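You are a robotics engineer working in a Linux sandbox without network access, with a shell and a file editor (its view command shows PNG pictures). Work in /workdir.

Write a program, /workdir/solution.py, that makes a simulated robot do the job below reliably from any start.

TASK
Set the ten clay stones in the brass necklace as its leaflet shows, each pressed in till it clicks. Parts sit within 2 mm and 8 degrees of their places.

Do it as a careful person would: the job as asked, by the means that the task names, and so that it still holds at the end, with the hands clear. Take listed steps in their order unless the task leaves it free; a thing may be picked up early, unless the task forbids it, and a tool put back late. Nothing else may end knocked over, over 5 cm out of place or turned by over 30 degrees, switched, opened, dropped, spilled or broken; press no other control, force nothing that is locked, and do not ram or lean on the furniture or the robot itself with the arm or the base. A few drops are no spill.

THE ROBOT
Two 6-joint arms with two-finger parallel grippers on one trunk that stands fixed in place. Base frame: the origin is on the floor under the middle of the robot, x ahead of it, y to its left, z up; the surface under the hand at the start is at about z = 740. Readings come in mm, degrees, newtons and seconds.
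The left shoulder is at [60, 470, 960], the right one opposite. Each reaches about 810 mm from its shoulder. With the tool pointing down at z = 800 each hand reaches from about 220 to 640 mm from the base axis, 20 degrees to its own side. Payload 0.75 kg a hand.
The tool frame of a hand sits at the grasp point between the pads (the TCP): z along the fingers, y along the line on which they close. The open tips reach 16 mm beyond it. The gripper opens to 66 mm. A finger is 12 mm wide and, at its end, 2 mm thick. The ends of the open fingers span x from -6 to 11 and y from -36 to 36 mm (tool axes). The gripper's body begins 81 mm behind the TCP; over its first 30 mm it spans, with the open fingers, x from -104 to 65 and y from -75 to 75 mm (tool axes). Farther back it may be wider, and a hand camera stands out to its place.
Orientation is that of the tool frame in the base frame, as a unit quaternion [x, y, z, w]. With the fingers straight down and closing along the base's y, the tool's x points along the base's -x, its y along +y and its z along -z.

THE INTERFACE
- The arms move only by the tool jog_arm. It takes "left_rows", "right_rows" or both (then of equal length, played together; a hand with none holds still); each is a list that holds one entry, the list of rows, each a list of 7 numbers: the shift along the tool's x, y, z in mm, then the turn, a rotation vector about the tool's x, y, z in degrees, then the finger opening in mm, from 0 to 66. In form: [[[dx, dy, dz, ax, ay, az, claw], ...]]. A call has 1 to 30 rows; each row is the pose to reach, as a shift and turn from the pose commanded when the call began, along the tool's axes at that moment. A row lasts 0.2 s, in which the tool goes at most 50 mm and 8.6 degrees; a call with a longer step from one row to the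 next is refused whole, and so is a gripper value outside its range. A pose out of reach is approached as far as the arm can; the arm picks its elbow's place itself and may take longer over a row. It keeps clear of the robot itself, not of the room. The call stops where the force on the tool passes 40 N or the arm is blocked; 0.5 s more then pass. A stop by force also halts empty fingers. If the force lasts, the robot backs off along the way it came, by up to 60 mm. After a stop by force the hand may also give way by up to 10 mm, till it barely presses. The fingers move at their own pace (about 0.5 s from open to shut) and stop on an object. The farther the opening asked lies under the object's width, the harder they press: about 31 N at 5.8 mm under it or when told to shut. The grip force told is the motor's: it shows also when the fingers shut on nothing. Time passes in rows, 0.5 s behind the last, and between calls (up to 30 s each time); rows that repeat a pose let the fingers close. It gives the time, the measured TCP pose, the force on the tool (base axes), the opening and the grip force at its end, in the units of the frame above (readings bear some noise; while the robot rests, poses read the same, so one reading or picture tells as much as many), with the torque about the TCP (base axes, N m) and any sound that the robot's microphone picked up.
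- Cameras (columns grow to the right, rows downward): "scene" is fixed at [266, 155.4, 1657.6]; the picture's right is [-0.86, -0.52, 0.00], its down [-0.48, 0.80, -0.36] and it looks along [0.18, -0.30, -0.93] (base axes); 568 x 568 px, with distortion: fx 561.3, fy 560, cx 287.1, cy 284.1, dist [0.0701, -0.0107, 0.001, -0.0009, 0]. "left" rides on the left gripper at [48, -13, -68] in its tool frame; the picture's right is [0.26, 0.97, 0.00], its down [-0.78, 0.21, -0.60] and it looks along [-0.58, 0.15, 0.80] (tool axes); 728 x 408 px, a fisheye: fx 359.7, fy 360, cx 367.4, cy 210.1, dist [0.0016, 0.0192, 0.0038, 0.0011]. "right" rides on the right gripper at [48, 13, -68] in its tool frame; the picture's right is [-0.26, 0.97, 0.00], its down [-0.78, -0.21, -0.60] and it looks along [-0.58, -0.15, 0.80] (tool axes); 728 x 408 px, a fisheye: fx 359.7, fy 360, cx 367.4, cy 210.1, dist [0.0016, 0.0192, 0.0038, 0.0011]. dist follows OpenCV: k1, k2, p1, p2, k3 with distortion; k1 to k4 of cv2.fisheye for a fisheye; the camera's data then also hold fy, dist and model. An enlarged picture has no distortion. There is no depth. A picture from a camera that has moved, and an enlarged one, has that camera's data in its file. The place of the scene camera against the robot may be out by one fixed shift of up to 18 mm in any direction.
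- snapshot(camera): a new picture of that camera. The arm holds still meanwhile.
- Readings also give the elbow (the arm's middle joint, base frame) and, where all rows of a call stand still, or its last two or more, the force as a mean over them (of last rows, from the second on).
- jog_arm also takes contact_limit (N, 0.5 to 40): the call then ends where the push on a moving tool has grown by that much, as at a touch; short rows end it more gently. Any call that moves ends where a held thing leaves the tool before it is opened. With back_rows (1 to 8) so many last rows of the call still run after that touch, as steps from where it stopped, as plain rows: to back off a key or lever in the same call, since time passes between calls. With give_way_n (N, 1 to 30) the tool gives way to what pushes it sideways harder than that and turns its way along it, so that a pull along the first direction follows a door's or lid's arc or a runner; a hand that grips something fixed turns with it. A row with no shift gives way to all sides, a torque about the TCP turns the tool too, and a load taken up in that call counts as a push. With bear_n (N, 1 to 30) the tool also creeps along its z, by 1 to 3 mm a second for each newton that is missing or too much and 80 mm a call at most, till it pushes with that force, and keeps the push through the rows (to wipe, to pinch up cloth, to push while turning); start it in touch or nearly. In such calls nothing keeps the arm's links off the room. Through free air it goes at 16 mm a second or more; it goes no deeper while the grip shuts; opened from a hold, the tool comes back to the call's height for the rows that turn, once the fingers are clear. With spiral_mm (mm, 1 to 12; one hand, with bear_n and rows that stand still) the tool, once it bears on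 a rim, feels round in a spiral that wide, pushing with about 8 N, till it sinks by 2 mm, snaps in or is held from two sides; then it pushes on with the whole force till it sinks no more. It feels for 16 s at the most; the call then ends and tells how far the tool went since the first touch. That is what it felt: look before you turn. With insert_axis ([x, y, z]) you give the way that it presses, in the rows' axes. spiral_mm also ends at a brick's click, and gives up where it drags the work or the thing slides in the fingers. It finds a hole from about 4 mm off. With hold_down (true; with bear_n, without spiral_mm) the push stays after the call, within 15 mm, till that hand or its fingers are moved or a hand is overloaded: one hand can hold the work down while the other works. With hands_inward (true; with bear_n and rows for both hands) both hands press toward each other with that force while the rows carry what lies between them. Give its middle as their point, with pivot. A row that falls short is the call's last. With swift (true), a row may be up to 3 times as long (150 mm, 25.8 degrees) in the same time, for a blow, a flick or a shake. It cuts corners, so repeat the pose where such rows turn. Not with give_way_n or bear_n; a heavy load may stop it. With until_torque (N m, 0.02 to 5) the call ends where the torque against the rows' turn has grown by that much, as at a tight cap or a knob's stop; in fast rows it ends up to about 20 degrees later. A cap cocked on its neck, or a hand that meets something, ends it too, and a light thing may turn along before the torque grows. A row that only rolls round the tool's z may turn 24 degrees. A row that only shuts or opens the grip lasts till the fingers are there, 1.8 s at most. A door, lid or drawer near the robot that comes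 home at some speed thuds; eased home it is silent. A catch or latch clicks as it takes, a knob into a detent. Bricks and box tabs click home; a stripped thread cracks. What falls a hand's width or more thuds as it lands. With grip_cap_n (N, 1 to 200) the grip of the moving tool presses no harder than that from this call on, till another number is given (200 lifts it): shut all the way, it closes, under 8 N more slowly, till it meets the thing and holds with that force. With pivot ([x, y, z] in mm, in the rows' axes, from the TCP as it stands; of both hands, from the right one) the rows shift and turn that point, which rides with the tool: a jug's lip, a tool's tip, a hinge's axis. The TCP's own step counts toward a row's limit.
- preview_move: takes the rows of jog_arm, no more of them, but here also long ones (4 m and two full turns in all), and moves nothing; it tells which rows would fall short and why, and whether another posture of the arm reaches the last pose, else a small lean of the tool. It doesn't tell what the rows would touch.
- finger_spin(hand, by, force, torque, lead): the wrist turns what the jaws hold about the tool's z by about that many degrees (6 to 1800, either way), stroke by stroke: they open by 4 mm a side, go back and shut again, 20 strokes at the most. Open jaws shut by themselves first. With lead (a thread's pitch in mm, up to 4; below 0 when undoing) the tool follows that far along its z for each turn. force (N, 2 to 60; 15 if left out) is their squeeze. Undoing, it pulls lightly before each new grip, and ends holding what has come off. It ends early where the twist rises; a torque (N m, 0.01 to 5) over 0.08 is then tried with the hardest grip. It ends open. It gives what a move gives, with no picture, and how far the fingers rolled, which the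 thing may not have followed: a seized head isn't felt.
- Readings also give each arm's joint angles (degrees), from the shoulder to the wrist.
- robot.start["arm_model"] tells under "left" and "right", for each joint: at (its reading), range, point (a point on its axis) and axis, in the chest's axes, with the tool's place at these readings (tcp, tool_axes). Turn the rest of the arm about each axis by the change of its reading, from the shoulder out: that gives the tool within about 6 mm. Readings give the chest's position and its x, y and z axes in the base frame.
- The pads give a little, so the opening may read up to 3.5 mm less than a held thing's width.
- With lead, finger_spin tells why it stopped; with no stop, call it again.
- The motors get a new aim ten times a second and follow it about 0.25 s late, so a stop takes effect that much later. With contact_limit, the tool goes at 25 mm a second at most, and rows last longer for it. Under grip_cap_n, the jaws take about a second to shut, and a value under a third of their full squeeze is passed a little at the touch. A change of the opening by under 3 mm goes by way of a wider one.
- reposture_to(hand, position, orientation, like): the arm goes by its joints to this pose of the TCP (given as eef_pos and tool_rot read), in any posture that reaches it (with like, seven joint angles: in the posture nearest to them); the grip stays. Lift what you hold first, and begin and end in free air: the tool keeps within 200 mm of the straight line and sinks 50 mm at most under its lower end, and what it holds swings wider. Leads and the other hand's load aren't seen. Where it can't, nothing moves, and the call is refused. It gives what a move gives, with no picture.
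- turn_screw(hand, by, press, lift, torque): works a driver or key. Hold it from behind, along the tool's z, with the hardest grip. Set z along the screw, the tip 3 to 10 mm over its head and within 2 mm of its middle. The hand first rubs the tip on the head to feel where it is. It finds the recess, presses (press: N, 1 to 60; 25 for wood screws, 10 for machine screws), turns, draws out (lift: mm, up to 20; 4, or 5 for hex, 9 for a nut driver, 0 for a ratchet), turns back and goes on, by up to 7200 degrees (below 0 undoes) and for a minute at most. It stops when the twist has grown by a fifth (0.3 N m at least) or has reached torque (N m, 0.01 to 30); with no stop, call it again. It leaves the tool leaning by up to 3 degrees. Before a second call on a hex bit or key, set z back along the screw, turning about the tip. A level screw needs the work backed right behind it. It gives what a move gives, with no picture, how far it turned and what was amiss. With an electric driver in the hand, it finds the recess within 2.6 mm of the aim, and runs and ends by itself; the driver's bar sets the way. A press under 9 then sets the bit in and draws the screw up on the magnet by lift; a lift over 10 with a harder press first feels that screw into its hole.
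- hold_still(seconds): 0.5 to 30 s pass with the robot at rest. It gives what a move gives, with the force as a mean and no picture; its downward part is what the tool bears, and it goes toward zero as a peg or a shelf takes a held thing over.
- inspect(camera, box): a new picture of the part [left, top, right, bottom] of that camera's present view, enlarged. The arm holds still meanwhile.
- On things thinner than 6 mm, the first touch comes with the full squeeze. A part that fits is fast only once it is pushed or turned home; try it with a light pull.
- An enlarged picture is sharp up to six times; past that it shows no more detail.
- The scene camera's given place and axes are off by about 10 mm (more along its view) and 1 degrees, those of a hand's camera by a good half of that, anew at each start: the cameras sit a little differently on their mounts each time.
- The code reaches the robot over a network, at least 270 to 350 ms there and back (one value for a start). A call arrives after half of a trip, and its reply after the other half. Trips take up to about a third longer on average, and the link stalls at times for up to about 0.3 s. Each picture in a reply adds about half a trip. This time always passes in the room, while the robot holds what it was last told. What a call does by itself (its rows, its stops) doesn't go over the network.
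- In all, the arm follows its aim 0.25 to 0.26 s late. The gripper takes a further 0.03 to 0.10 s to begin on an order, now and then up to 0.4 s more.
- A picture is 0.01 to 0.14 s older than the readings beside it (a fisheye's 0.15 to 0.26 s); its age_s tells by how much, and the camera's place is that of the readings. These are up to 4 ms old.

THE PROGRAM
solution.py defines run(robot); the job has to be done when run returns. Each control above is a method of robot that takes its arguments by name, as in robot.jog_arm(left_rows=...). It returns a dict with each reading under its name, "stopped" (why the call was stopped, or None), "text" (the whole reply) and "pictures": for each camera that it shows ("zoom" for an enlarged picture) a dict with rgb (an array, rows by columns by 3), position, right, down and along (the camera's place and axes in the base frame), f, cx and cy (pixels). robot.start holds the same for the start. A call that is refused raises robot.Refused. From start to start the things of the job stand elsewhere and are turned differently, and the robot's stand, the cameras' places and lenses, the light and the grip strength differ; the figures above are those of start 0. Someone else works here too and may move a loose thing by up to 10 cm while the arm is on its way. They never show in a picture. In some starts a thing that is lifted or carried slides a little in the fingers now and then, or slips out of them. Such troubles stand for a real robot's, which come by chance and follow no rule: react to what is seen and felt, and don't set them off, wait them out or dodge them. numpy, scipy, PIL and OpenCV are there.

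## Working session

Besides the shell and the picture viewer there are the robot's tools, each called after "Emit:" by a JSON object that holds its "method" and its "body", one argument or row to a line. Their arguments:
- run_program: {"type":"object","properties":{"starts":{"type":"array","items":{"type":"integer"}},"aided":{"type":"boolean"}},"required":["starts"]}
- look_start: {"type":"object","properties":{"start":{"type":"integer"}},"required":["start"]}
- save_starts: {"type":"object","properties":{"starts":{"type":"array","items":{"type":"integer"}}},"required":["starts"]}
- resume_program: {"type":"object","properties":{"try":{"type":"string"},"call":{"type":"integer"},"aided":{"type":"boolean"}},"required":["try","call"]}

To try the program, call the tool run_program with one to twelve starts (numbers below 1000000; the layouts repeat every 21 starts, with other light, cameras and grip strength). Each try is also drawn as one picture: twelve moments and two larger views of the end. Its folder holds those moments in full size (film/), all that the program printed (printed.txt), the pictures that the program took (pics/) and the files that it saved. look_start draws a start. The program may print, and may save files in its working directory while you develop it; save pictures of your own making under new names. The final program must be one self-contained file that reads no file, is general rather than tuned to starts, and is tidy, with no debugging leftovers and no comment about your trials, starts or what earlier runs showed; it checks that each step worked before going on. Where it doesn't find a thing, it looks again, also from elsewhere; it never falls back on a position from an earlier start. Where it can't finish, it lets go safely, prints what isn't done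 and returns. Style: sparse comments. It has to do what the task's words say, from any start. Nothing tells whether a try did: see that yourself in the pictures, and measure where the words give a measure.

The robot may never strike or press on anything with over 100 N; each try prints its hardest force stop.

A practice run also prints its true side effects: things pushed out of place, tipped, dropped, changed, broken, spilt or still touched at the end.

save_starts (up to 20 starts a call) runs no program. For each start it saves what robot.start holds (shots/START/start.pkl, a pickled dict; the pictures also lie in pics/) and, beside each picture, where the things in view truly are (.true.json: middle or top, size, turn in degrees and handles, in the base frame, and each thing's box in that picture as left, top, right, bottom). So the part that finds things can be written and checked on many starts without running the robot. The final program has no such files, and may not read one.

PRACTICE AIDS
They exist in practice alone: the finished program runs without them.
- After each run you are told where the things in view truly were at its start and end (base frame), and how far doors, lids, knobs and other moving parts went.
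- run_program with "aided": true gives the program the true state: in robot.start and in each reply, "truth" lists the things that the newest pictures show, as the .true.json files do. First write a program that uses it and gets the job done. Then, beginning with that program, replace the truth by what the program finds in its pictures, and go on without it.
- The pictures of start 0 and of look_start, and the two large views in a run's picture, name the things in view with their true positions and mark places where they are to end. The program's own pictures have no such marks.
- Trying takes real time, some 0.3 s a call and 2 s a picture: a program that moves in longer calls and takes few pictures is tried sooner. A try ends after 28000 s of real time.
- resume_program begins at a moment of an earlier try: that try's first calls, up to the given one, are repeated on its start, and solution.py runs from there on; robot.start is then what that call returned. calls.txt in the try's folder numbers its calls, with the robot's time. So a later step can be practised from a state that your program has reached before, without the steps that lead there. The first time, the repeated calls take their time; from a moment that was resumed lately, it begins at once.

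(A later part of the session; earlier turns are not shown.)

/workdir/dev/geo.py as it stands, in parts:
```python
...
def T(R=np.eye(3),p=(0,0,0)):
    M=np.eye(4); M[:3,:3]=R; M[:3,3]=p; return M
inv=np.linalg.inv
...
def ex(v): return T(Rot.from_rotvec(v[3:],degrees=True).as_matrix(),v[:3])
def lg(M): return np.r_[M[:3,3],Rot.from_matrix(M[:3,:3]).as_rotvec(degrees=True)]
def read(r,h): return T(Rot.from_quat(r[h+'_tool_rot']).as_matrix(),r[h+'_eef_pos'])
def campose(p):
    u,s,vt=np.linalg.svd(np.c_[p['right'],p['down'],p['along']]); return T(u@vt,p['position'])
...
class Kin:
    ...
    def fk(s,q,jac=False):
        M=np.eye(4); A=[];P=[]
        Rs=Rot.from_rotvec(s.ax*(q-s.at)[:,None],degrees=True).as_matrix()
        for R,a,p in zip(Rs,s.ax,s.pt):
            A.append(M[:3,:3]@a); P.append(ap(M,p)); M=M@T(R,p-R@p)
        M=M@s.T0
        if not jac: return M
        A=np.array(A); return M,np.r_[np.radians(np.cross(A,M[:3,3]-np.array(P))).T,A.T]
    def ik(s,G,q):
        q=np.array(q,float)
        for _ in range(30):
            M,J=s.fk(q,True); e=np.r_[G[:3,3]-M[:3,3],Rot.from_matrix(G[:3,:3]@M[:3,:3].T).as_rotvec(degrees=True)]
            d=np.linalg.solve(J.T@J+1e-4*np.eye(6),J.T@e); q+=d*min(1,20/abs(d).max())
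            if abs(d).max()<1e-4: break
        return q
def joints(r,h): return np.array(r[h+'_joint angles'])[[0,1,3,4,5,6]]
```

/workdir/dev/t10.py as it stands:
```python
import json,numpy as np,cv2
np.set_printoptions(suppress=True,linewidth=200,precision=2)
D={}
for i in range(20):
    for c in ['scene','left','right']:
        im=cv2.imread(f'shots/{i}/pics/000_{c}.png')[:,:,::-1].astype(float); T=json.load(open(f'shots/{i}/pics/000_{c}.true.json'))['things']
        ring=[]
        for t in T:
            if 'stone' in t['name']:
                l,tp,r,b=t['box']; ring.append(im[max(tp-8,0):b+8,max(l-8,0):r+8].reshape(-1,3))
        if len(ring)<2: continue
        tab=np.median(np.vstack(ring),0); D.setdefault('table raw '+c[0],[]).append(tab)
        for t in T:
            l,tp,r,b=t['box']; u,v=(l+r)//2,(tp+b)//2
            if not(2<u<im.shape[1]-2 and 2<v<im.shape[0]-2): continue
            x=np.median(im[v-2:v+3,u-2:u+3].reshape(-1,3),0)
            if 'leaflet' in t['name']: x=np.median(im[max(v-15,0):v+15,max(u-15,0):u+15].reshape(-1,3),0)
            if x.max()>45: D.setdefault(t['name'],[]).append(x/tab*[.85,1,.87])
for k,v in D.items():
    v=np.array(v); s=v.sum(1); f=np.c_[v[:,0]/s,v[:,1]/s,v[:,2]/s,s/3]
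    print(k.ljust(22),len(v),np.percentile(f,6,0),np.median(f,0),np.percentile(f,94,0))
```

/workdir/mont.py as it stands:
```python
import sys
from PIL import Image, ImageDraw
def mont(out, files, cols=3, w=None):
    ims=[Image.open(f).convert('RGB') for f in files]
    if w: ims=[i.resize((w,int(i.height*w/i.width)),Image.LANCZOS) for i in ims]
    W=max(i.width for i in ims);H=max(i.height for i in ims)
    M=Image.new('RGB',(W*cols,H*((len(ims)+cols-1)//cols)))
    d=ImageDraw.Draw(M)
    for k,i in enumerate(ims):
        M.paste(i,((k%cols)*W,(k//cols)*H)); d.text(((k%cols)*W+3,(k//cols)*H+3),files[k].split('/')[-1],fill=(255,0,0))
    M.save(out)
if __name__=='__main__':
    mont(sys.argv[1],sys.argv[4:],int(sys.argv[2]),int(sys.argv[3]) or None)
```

View /workdir/v/a.png

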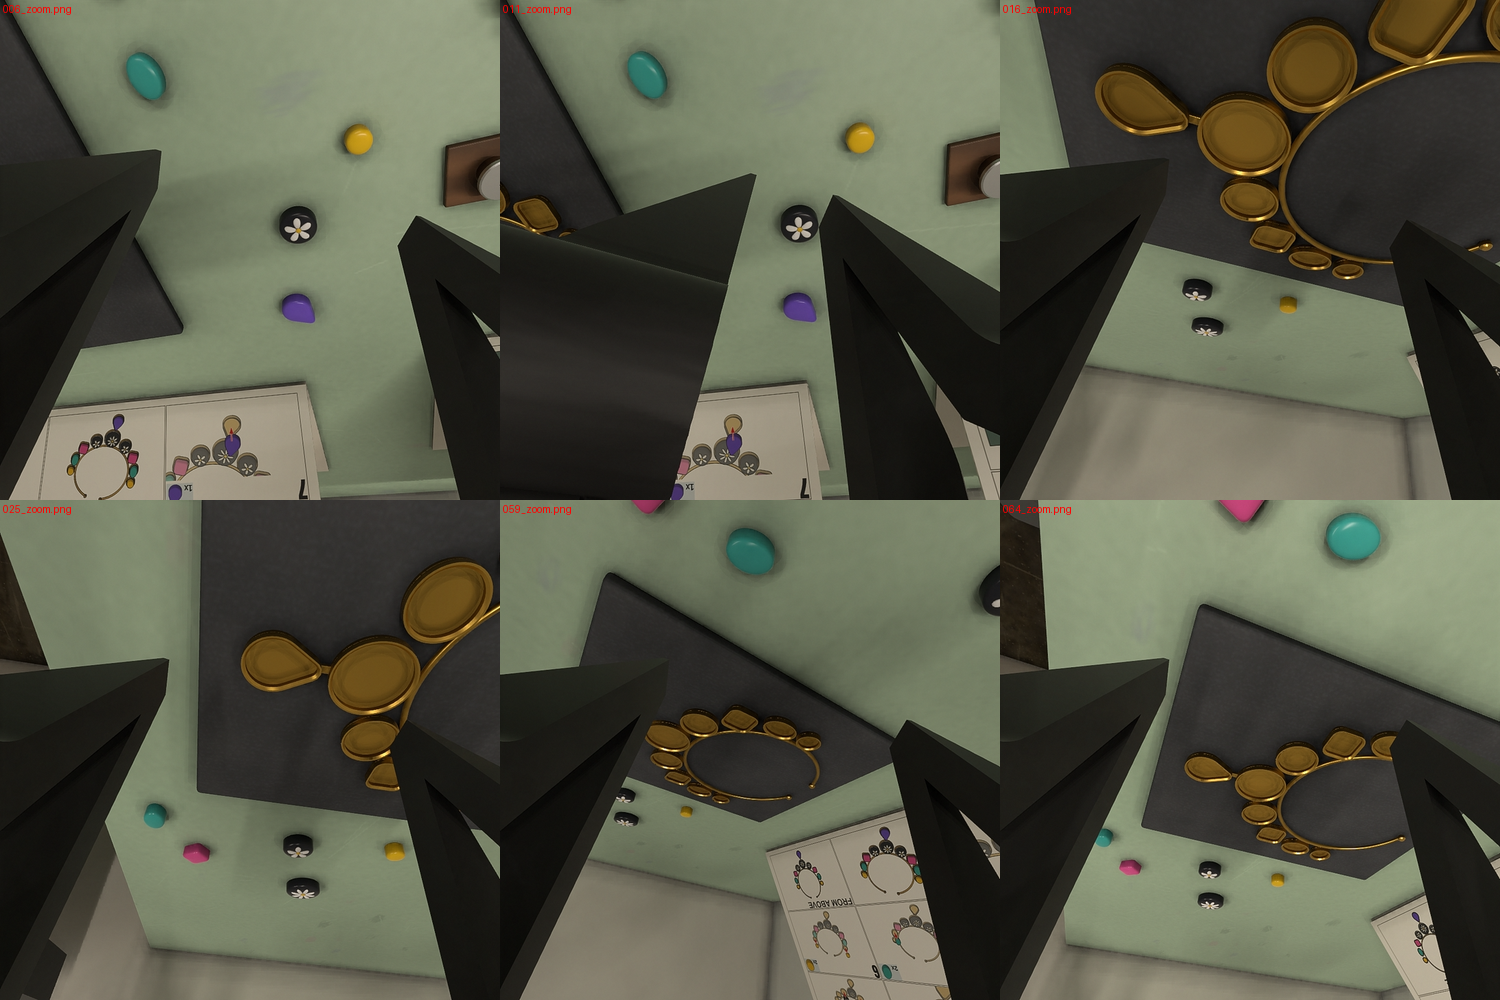

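```bash
cd /workdir; sed -i "s/if 'stone' in t\['name'\]:/if 'stone' in t['name'] and 'box' in t:/; s/^        for t in T:\n            l/XX/" dev/t10.py; python3 - <<'E'
s=open('dev/t10.py').read()
s=s.replace("['things']\n","['things']; T=[t for t in T if 'box' in t]\n")
open('dev/t10.py','w').write(s)
E
python3 dev/t10.py; python3 - <<'E'
import pickle,sys
sys.path.insert(0,'dev')
from geo import *
np.set_printoptions(suppress=True,precision=6,linewidth=200)
L=pickle.load(open('runs/008_start4/log.pkl','rb'))
n=0
for a,k,r in L:
    if a=='jog_arm': last=r
    if a=='inspect':
        p=r['pictures']['zoom']; n+=1
        if n in(1,4): print({k:v for k,v in p.items() if k!='rgb'}); print(last['text'])
        if n<10: print(lg(inv(read(last,'left'))@campose(p)),p['f'])
E
```

```text
table raw s            20 [ 0.3   0.36  0.3  97.43] [  0.32   0.36   0.32 113.  ] [  0.34   0.37   0.34 129.02]
large daisy stone      35 [0.32 0.34 0.26 0.82] [0.34 0.35 0.31 1.12] [0.37 0.37 0.34 2.12]
small daisy stone      67 [0.31 0.34 0.29 0.53] [0.34 0.34 0.32 1.07] [0.36 0.37 0.35 2.52]
square pink stone      79 [0.42 0.19 0.33 0.75] [0.47 0.19 0.34 0.93] [0.48 0.21 0.36 1.94]
oval teal stone        80 [0.15 0.42 0.39 0.62] [0.16 0.43 0.41 0.83] [0.17 0.45 0.42 1.77]
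round yellow stone     65 [0.44 0.41 0.08 0.64] [0.49 0.42 0.09 0.87] [0.5  0.44 0.13 1.63]
purple teardrop stone  38 [0.25 0.21 0.49 0.71] [0.28 0.22 0.51 0.86] [0.28 0.25 0.51 1.79]
brass necklace         48 [0.28 0.33 0.16 0.37] [0.32 0.34 0.34 0.47] [0.46 0.39 0.36 1.41]
brass piston           33 [0.41 0.38 0.13 0.52] [0.46 0.39 0.15 0.79] [0.48 0.43 0.16 1.78]
die disc               25 [0.3  0.34 0.32 0.7 ] [0.33 0.34 0.33 1.01] [0.33 0.37 0.34 1.94]
die rest               16 [0.32 0.33 0.24 0.45] [0.33 0.34 0.33 0.89] [0.42 0.36 0.34 1.12]
extruder nozzle        7 [0.06 0.27 0.33 0.2 ] [0.15 0.34 0.51 0.41] [0.31 0.36 0.68 0.64]
table raw l            20 [ 0.31  0.33  0.3  46.51] [  0.33   0.36   0.32 105.  ] [  0.35   0.36   0.35 132.95]
table raw r            20 [ 0.31  0.33  0.29 44.65] [ 0.32  0.36  0.32 99.67] [  0.37   0.36   0.35 123.63]
setting pad            44 [0.31 0.33 0.14 0.4 ] [0.44 0.38 0.17 0.54] [0.48 0.41 0.35 1.37]
necklace leaflet       21 [0.29 0.34 0.31 1.15] [0.33 0.35 0.32 1.33] [0.34 0.37 0.33 3.4 ]
{'position': array([405.9, 203.7, 952.2]), 'right': array([ 0.2548,  0.9669, -0.0163]), 'down': array([ 0.7748, -0.1939,  0.6017]), 'along': array([ 0.5786, -0.1659, -0.7986]), 'f': 537.8, 'cx': 369.4, 'cy': 375.6, 'age_s': 0.157}
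time_s: 8.4
left_eef_pos: [453.5, 191.0, 885.1]
left_tool_rot: [0.255, 0.967, -0.008, 0.002]
left_wrist_force: [-8.1, 6.7, -0.5]
left_mean force: [-8.94, 6.81, -0.91]
left_wrist_torque: [-0.08, -0.24, 0.0]
left_gripper_width: 65.9
left_grip_force: 0.1
left_joint angles: [35.0, 29.6, 0.0, 81.1, 0.8, 68.7, 5.1]
left_elbow: [222.6, 355.9, 1190.9]
right_eef_pos: [301.5, -402.5, 958.9]
right_tool_rot: [-0.174, 0.985, -0.003, -0.007]
right_wrist_force: [6.7, 2.1, 2.1]
right_mean force: [6.99, 1.41, 1.29]
right_wrist_torque: [-0.12, 0.22, -0.02]
right_gripper_width: 66.0
right_grip_force: 0.0
right_joint angles: [15.8, -16.3, 0.0, 127.0, -0.2, 70.1, -4.1]
right_elbow: [35.1, -477.4, 1262.9]
left joints allow a turn about the tool's z of: [180.0, -170.0]
chest position: [0.0, 0.0, 959.9]
chest axes: [[1.0, 0.0, 0.0], [0.0, 1.0, 0.0], [0.0, 0.0, 1.0]]
[ 47.138865 -13.394656 -67.290197 -31.251417 -24.096472  72.452857] 537.8
[ 47.178501 -13.376252 -67.189843 -31.138906 -24.182722  72.434983] 537.8
[ 46.918118 -13.497353 -67.486011 -31.14905  -24.136033  72.408126] 537.8
{'position': array([443.4,  58.4, 865.4]), 'right': array([ 0.9471,  0.3094, -0.0845]), 'down': array([ 0.2342, -0.4871,  0.8413]), 'along': array([ 0.2192, -0.8167, -0.5338]), 'f': 501.9, 'cx': 371.6, 'cy': 377.5, 'age_s': 0.166}
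time_s: 18.4
left_eef_pos: [461.4, -8.7, 821.2]
left_tool_rot: [0.67, 0.719, -0.124, 0.139]
left_wrist_force: [2.3, -3.6, 3.9]
left_wrist_torque: [0.19, 0.09, -0.06]
left_gripper_width: 66.1
left_grip_force: 0.0
left_joint angles: [45.8, 53.9, 0.0, 51.8, 15.5, 58.3, -46.4]
left_elbow: [249.2, 271.2, 1089.8]
right_eef_pos: [300.5, -402.3, 958.6]
right_tool_rot: [-0.174, 0.985, -0.002, -0.007]
right_wrist_force: [5.2, 1.1, -0.4]
right_wrist_torque: [-0.06, 0.1, 0.01]
right_gripper_width: 66.0
right_grip_force: 0.0
right_joint angles: [15.9, -16.5, 0.0, 127.2, -0.2, 70.0, -4.1]
right_elbow: [34.0, -476.4, 1265.9]
left joints allow a turn about the tool's z of: [120.0, -220.0]
chest position: [0.0, 0.0, 959.9]
chest axes: [[1.0, 0.0, 0.0], [0.0, 1.0, 0.0], [0.0, 0.0, 1.0]]
[ 47.283742 -12.772745 -66.190292 -31.307875 -23.893467  72.379068] 501.9
[ 47.369709 -12.509087 -66.347068 -31.289003 -24.119785  72.422055] 501.9
[ 47.249024 -12.459778 -66.570066 -31.127605 -24.035499  72.718374] 501.9
[ 46.975817 -12.868861 -67.237453 -31.126526 -24.024042  72.429989] 501.9
[ 47.435094 -13.291685 -66.334101 -31.167284 -24.102116  72.433846] 501.9
[ 47.245459 -12.972238 -66.451769 -31.206705 -24.085882  72.417117] 501.9
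```

```bash
cd /workdir; ls runs/004_start4/pics; python3 mont.py v/a.png 3 520 runs/004_start4/pics/00[2-9]_zoom.png runs/004_start4/pics/010_zoom.png
```

```text
000_left.json
000_left.png
000_right.json
000_right.png
000_scene.json
000_scene.png
001_zoom.json
001_zoom.png
002_zoom.json
002_zoom.png
003_zoom.json
003_zoom.png
004_zoom.json
004_zoom.png
005_zoom.json
005_zoom.png
006_zoom.json
006_zoom.png
007_zoom.json
007_zoom.png
008_zoom.json
008_zoom.png
009_zoom.json
009_zoom.png
010_zoom.json
010_zoom.png
012_zoom.json
012_zoom.png
013_zoom.json
013_zoom.png
014_zoom.json
014_zoom.png
015_zoom.json
015_zoom.png
016_left.json
016_left.png
017_zoom.json
017_zoom.png
020_left.json
020_left.png
021_zoom.json
021_zoom.png
```

View /workdir/v/a.png

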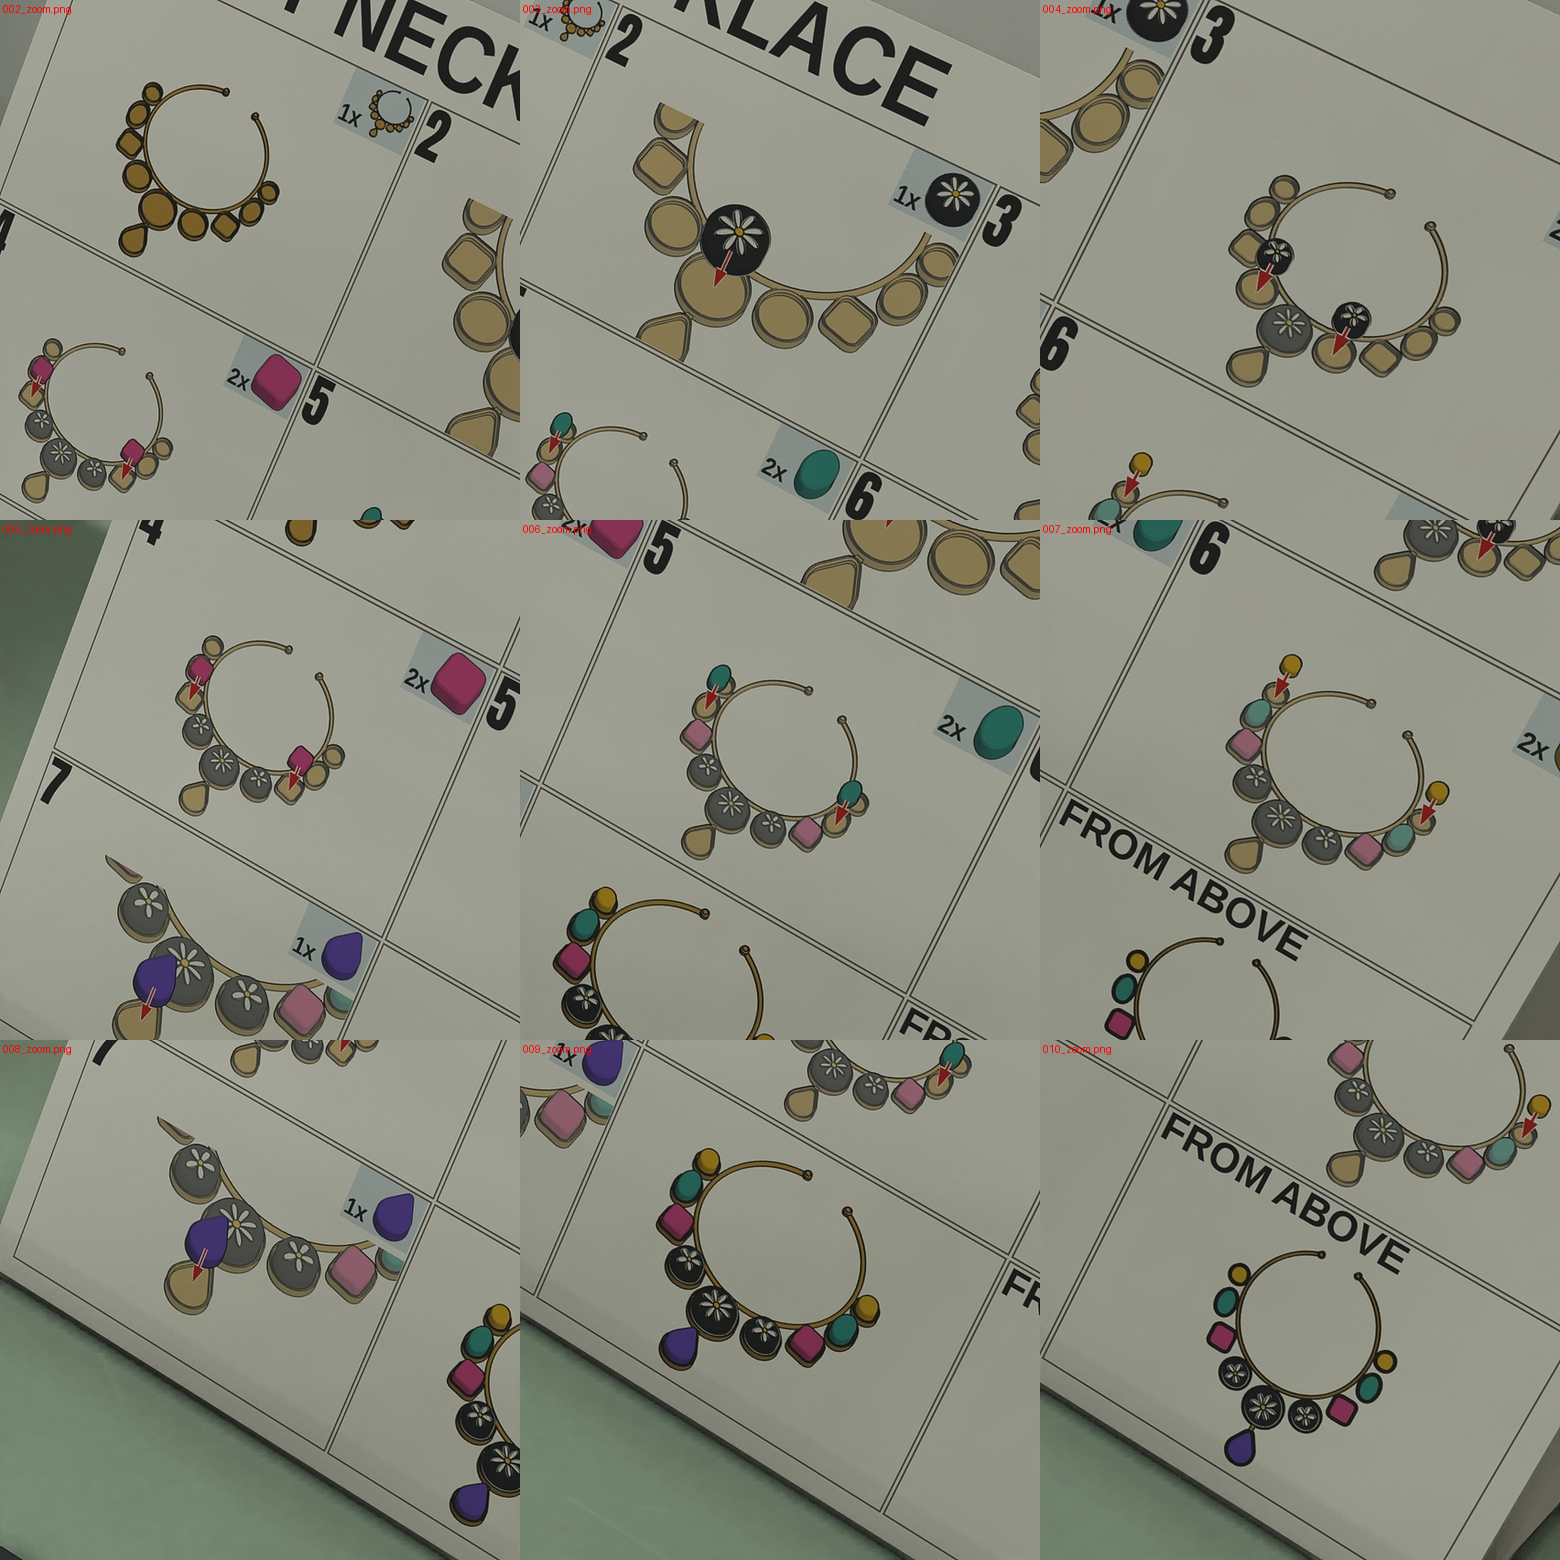

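```bash
cd /workdir; python3 - <<'E'
import cv2,numpy as np
im=cv2.imread('runs/004_start4/pics/010_zoom.png'); s=im.shape[0]/520
# correspondences: picture (montage px) -> necklace frame
src=np.array([[1239-1040,1274-1040],[1385-1040,1361-1040],[1221-1040,1338-1040],[1342-1040,1410-1040],[1263-1040,1408-1040],[1225-1040,1302-1040],[1368-1040,1388-1040]])*s
dst=np.array([[47.78,73.56],[47.78,-73.56],[-8.72,61.27],[-8.72,-61.27],[-43.5,0],[20.65,72.42],[20.65,-72.42]])
d=np.c_[500-dst[:,1]*6,350-dst[:,0]*6]
H,_=cv2.findHomography(src,d); cv2.imwrite('v/a.png',cv2.warpPerspective(im,H,(1000,1000),flags=cv2.INTER_CUBIC))
E
```

```text
(no output)
```

View /workdir/v/a.png

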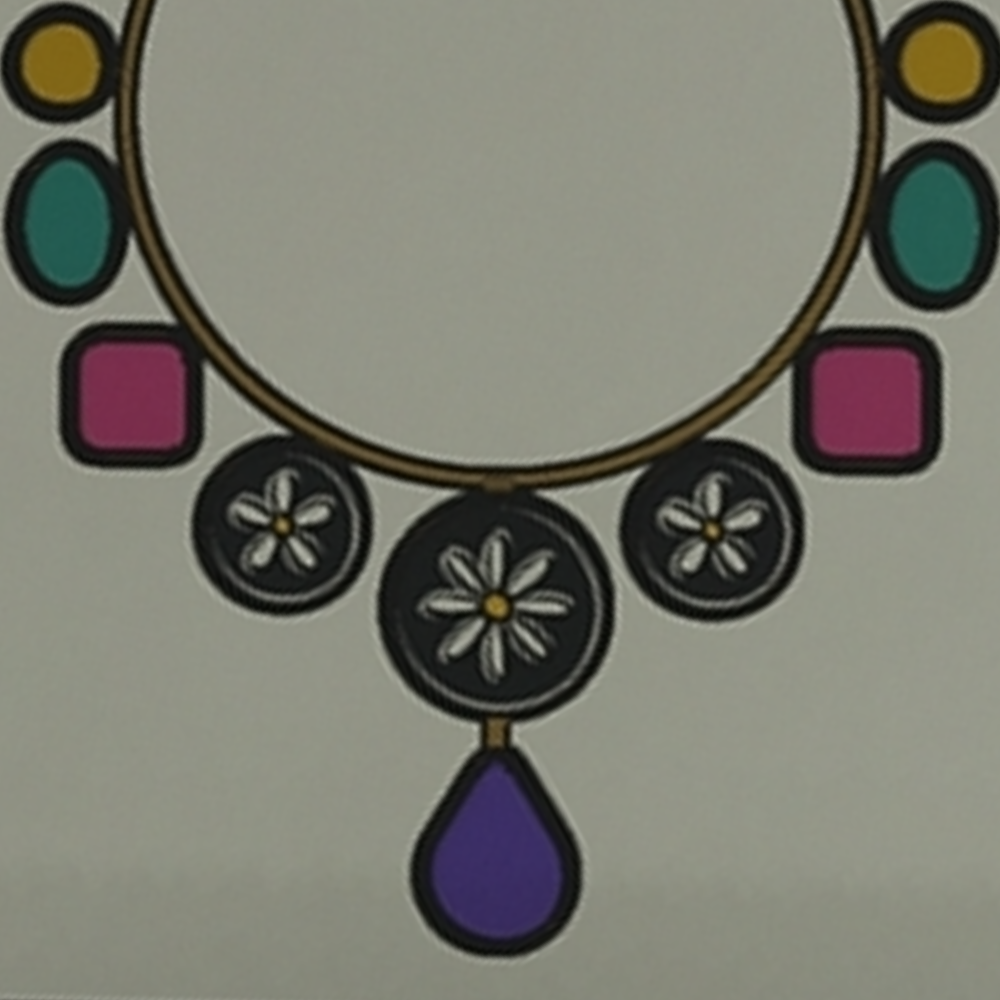

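```bash
cd /workdir; python3 - <<'E'
import pickle,sys
sys.path.insert(0,'dev')
from geo import *
np.set_printoptions(suppress=True,precision=3,linewidth=200)
for run in('005_start1','007_start1'):
  L=pickle.load(open(f'runs/{run}/log.pkl','rb')); seen=set()
  s=L[0][2]
  for h in('left','right'): print(h,lg(inv(read(s,h))@campose(s['pictures'][h])))
  for a,k,r in L:
    if a=='jog_arm': last=r
    if a=='inspect' and k['camera']!='scene' and str(k) not in seen:
        seen.add(str(k)); p=r['pictures']['zoom']; print(k,lg(inv(read(last,k['camera']))@campose(p)),p['f'],p['cx'],p['cy'])
for i in (0,3,7):
  s=pickle.load(open(f'shots/{i}/start.pkl','rb'))
  for h in('left','right'):
    p=s['pictures'][h]; print(h,lg(inv(read(s,h))@campose(p)),p['f'],p['cx'],p['cy'])
    m=s['arm_model'][h]; P=np.array(m['point']); print(np.linalg.norm(P[3]-P[1]),np.linalg.norm(P[5]-P[3]),np.linalg.norm(m['tcp']-P[5]),np.degrees(np.arccos((P[3]-P[1])[2]/np.linalg.norm(P[3]-P[1]))),m['at'][1])
E
```

```text
left [ 46.911 -13.052 -67.115 -31.215 -23.985  72.477]
right [ 47.649  12.458 -68.435 -25.729 -33.332 100.854]
{'camera': 'right', 'box': [180, 0, 560, 380]} [ 47.436  13.246 -68.703 -25.871 -33.272 100.862] 548.3 357.7 410.1
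{'camera': 'right', 'box': [200, 60, 560, 260]} [ 47.949  12.248 -68.535 -25.819 -33.411 100.803] 624.3 333.5 469.3
{'camera': 'right', 'box': [270, 30, 450, 210]} [ 48.19   12.91  -67.702 -25.762 -33.323 100.848] 1300.5 395.3 728.5
left [ 46.911 -13.052 -67.115 -31.215 -23.985  72.477]
right [ 47.649  12.458 -68.435 -25.729 -33.332 100.854]
left [ 46.603 -12.593 -67.178 -31.101 -23.908  72.415] 359.7 367.4 210.1
305.87123107608534 299.9634144358275 199.71965351462032 40.84098042731668 29.61
right [ 47.652  12.486 -68.797 -25.788 -33.287 100.772] 359.7 367.4 210.1
305.8315549448748 299.93407609006346 199.709263680982 12.741897927376021 1.51
left [ 47.101 -13.364 -66.812 -31.187 -24.001  72.454] 359.7 367.4 210.1
305.84244309774925 299.9868497117832 199.72323350076223 57.97167621237371 46.74
right [ 47.788  12.995 -68.814 -25.725 -33.342 100.829] 359.7 367.4 210.1
305.81841017178806 300.0158995786723 199.8036285956789 9.640068953005763 -20.86
left [ 46.812 -11.988 -66.976 -31.137 -24.016  72.468] 359.7 367.4 210.1
305.9213461005949 299.9710152664754 199.72165631197834 38.051476042587595 26.82
right [ 47.249  12.351 -68.525 -25.564 -33.387 100.862] 359.7 367.4 210.1
305.84113523200244 299.9777491748346 199.71627374853557 21.273942009146264 10.04
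```

```bash
cd /workdir; cat > dev/t11.py <<'E'
import sys; sys.path.insert(0,'dev')
from geo import *
np.set_printoptions(suppress=True,linewidth=200,precision=2)
D=pickle.load(open('dev/kin.pkl','rb'))
for run,h,K,rows,mt in D:
    L=pickle.load(open(f'runs/{run}/log.pkl','rb')); R=[]
    for n,k,r in L:
        if n=='jog_arm': last=r
        if n=='inspect' and k['camera']==h and k['box']==[160,0,568,408]: R.append((read(last,h),campose(r['pictures']['zoom']),joints(last,h)))
    mg=ex(np.mean([lg(inv(a)@b) for a,b,_ in R],0)); print(run,h,lg(mg),'sd',np.std([lg(inv(a)@b) for a,b,_ in R],0),'fk-read',np.std([lg(inv(a)@K.fk(q)) for a,b,q in R],0),'fk-cam',np.std([lg(inv(b@inv(mg))@K.fk(q)) for a,b,q in R],0))
    for name in ('read','cam','joint'):
        E=[];F=[]
        for (qr,Gt,good,n,*_),(a,b,q) in zip(rows,R):
            if not(good>100 and good>.7*n): continue
            G={'read':a,'cam':b@inv(mg),'joint':K.fk(q)}[name]; q=K.ik(G,q)
            E.append((q,Gt))
        sg=np.r_[.5,.5,.5,2.5,2.5,2.5,8,8,8,.3,.3,.5,1.5,1.5,1.5,.5,.5,.5]; W=np.array([1,1,1,4,4,4])/.3
        c=T(p=[450,-40,750])
        def res(x,E): return np.array([lg(inv(c@ex(x[6:12])@inv(c)@K.fk(q+x[:6])@ex(x[12:]))@Gt) for q,Gt in E])
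        r=least_squares(lambda x:np.r_[(res(x,E)*W).ravel(),x/sg],np.zeros(18)); print('  ',name,res(r.x,E).std(0),r.x if name=='cam' else '')
E
python3 dev/t11.py
```

```text
008_start4 left [ 47.3  -12.83 -66.47 -31.21 -24.04  72.46] sd [0.18 0.29 0.3  0.06 0.06 0.09] fk-read [0.24 0.23 0.33 0.04 0.05 0.08] fk-cam [0.31 0.34 0.44 0.05 0.04 0.03]
   read [0.36 0.28 0.31 0.06 0.06 0.08] 
   cam [0.35 0.2  0.25 0.03 0.03 0.02] [-0.11 -0.27 -0.08  0.65 -0.53 -0.66 -1.4   2.84  0.48  0.09  0.45  0.08  1.62 -0.57  2.2   0.07 -0.65  0.03]
   joint [0.43 0.23 0.43 0.04 0.04 0.03] 
008_start4 right [ 47.66  12.63 -67.66 -25.65 -33.43 100.76] sd [0.31 0.21 0.33 0.08 0.04 0.04] fk-read [0.32 0.31 0.24 0.05 0.05 0.04] fk-cam [0.43 0.27 0.46 0.06 0.08 0.05]
   read [0.3  0.33 0.15 0.1  0.05 0.05] 
   cam [0.19 0.29 0.16 0.07 0.04 0.03] [-0.68 -0.21 -0.31  3.64  0.54 -0.81  4.86 -6.   -1.01  0.38  0.29 -0.37  1.03  0.24 -0.   -0.05 -0.52 -0.03]
   joint [0.4  0.41 0.29 0.09 0.05 0.05] 
008_start9 left [ 47.47 -13.09 -66.46 -31.21 -23.99  72.45] sd [0.6  0.23 0.44 0.04 0.07 0.05] fk-read [0.34 0.31 0.27 0.05 0.05 0.05] fk-cam [0.8  0.41 0.51 0.06 0.04 0.04]
   read [0.39 0.33 0.3  0.05 0.06 0.05] 
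   cam [0.32 0.23 0.3  0.03 0.07 0.03] [ 0.5   0.   -0.4  -2.45 -1.83 -2.64 -8.18 -1.62 -0.32  0.28  0.11 -0.17  1.74 -1.01  2.19  0.05 -0.63  0.11]
   joint [0.49 0.23 0.36 0.05 0.05 0.05] 
008_start9 right [ 47.42  12.59 -67.78 -25.69 -33.43 100.78] sd [0.2  0.21 0.27 0.08 0.05 0.04] fk-read [0.32 0.26 0.26 0.06 0.04 0.05] fk-cam [0.36 0.25 0.25 0.05 0.04 0.04]
   read [0.44 0.3  0.36 0.23 0.15 0.05] 
   cam [0.5  0.4  0.26 0.23 0.14 0.04] [ 0.08  0.55 -0.33 -0.67  2.36  0.81  7.32  1.02  2.63  0.13 -0.01  0.27  0.64  0.17  0.4   0.18 -0.52  0.03]
   joint [0.48 0.27 0.29 0.24 0.15 0.03] 
008_start16 left [ 47.35 -12.16 -66.2  -31.11 -23.96  72.49] sd [0.46 0.54 0.37 0.06 0.05 0.08] fk-read [0.34 0.22 0.3  0.05 0.08 0.06] fk-cam [0.62 0.53 0.53 0.04 0.06 0.07]
   read [0.29 0.22 0.24 0.09 0.09 0.06] 
   cam [0.36 0.27 0.33 0.07 0.09 0.07] [-0.36 -0.17  0.09  2.4  -2.18  3.09 -3.34  5.54  0.82 -0.04  0.07  0.33  1.14  0.05  0.65 -0.05 -0.51 -0.12]
   joint [0.31 0.25 0.4  0.07 0.08 0.05] 
008_start16 right [ 46.82  12.55 -66.75 -25.76 -33.4  100.85] sd [0.21 0.28 0.3  0.07 0.07 0.06] fk-read [0.24 0.28 0.34 0.07 0.05 0.06] fk-cam [0.15 0.39 0.47 0.05 0.05 0.06]
   read [0.39 0.21 0.29 0.1  0.07 0.06] 
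   cam [0.41 0.17 0.27 0.07 0.06 0.02] [-0.21 -0.13 -0.27  1.03  0.29 -0.32  1.63 -1.92 -2.12  0.08  0.29 -0.11  1.31  0.33 -0.81 -0.09 -0.6  -0.01]
   joint [0.4  0.32 0.38 0.07 0.08 0.06] /workdir/dev/geo.py:63: RuntimeWarning: divide by zero encountered in scalar divide
  d=np.linalg.solve(J.T@J+1e-4*np.eye(6),J.T@e); q+=d*min(1,20/abs(d).max())
```

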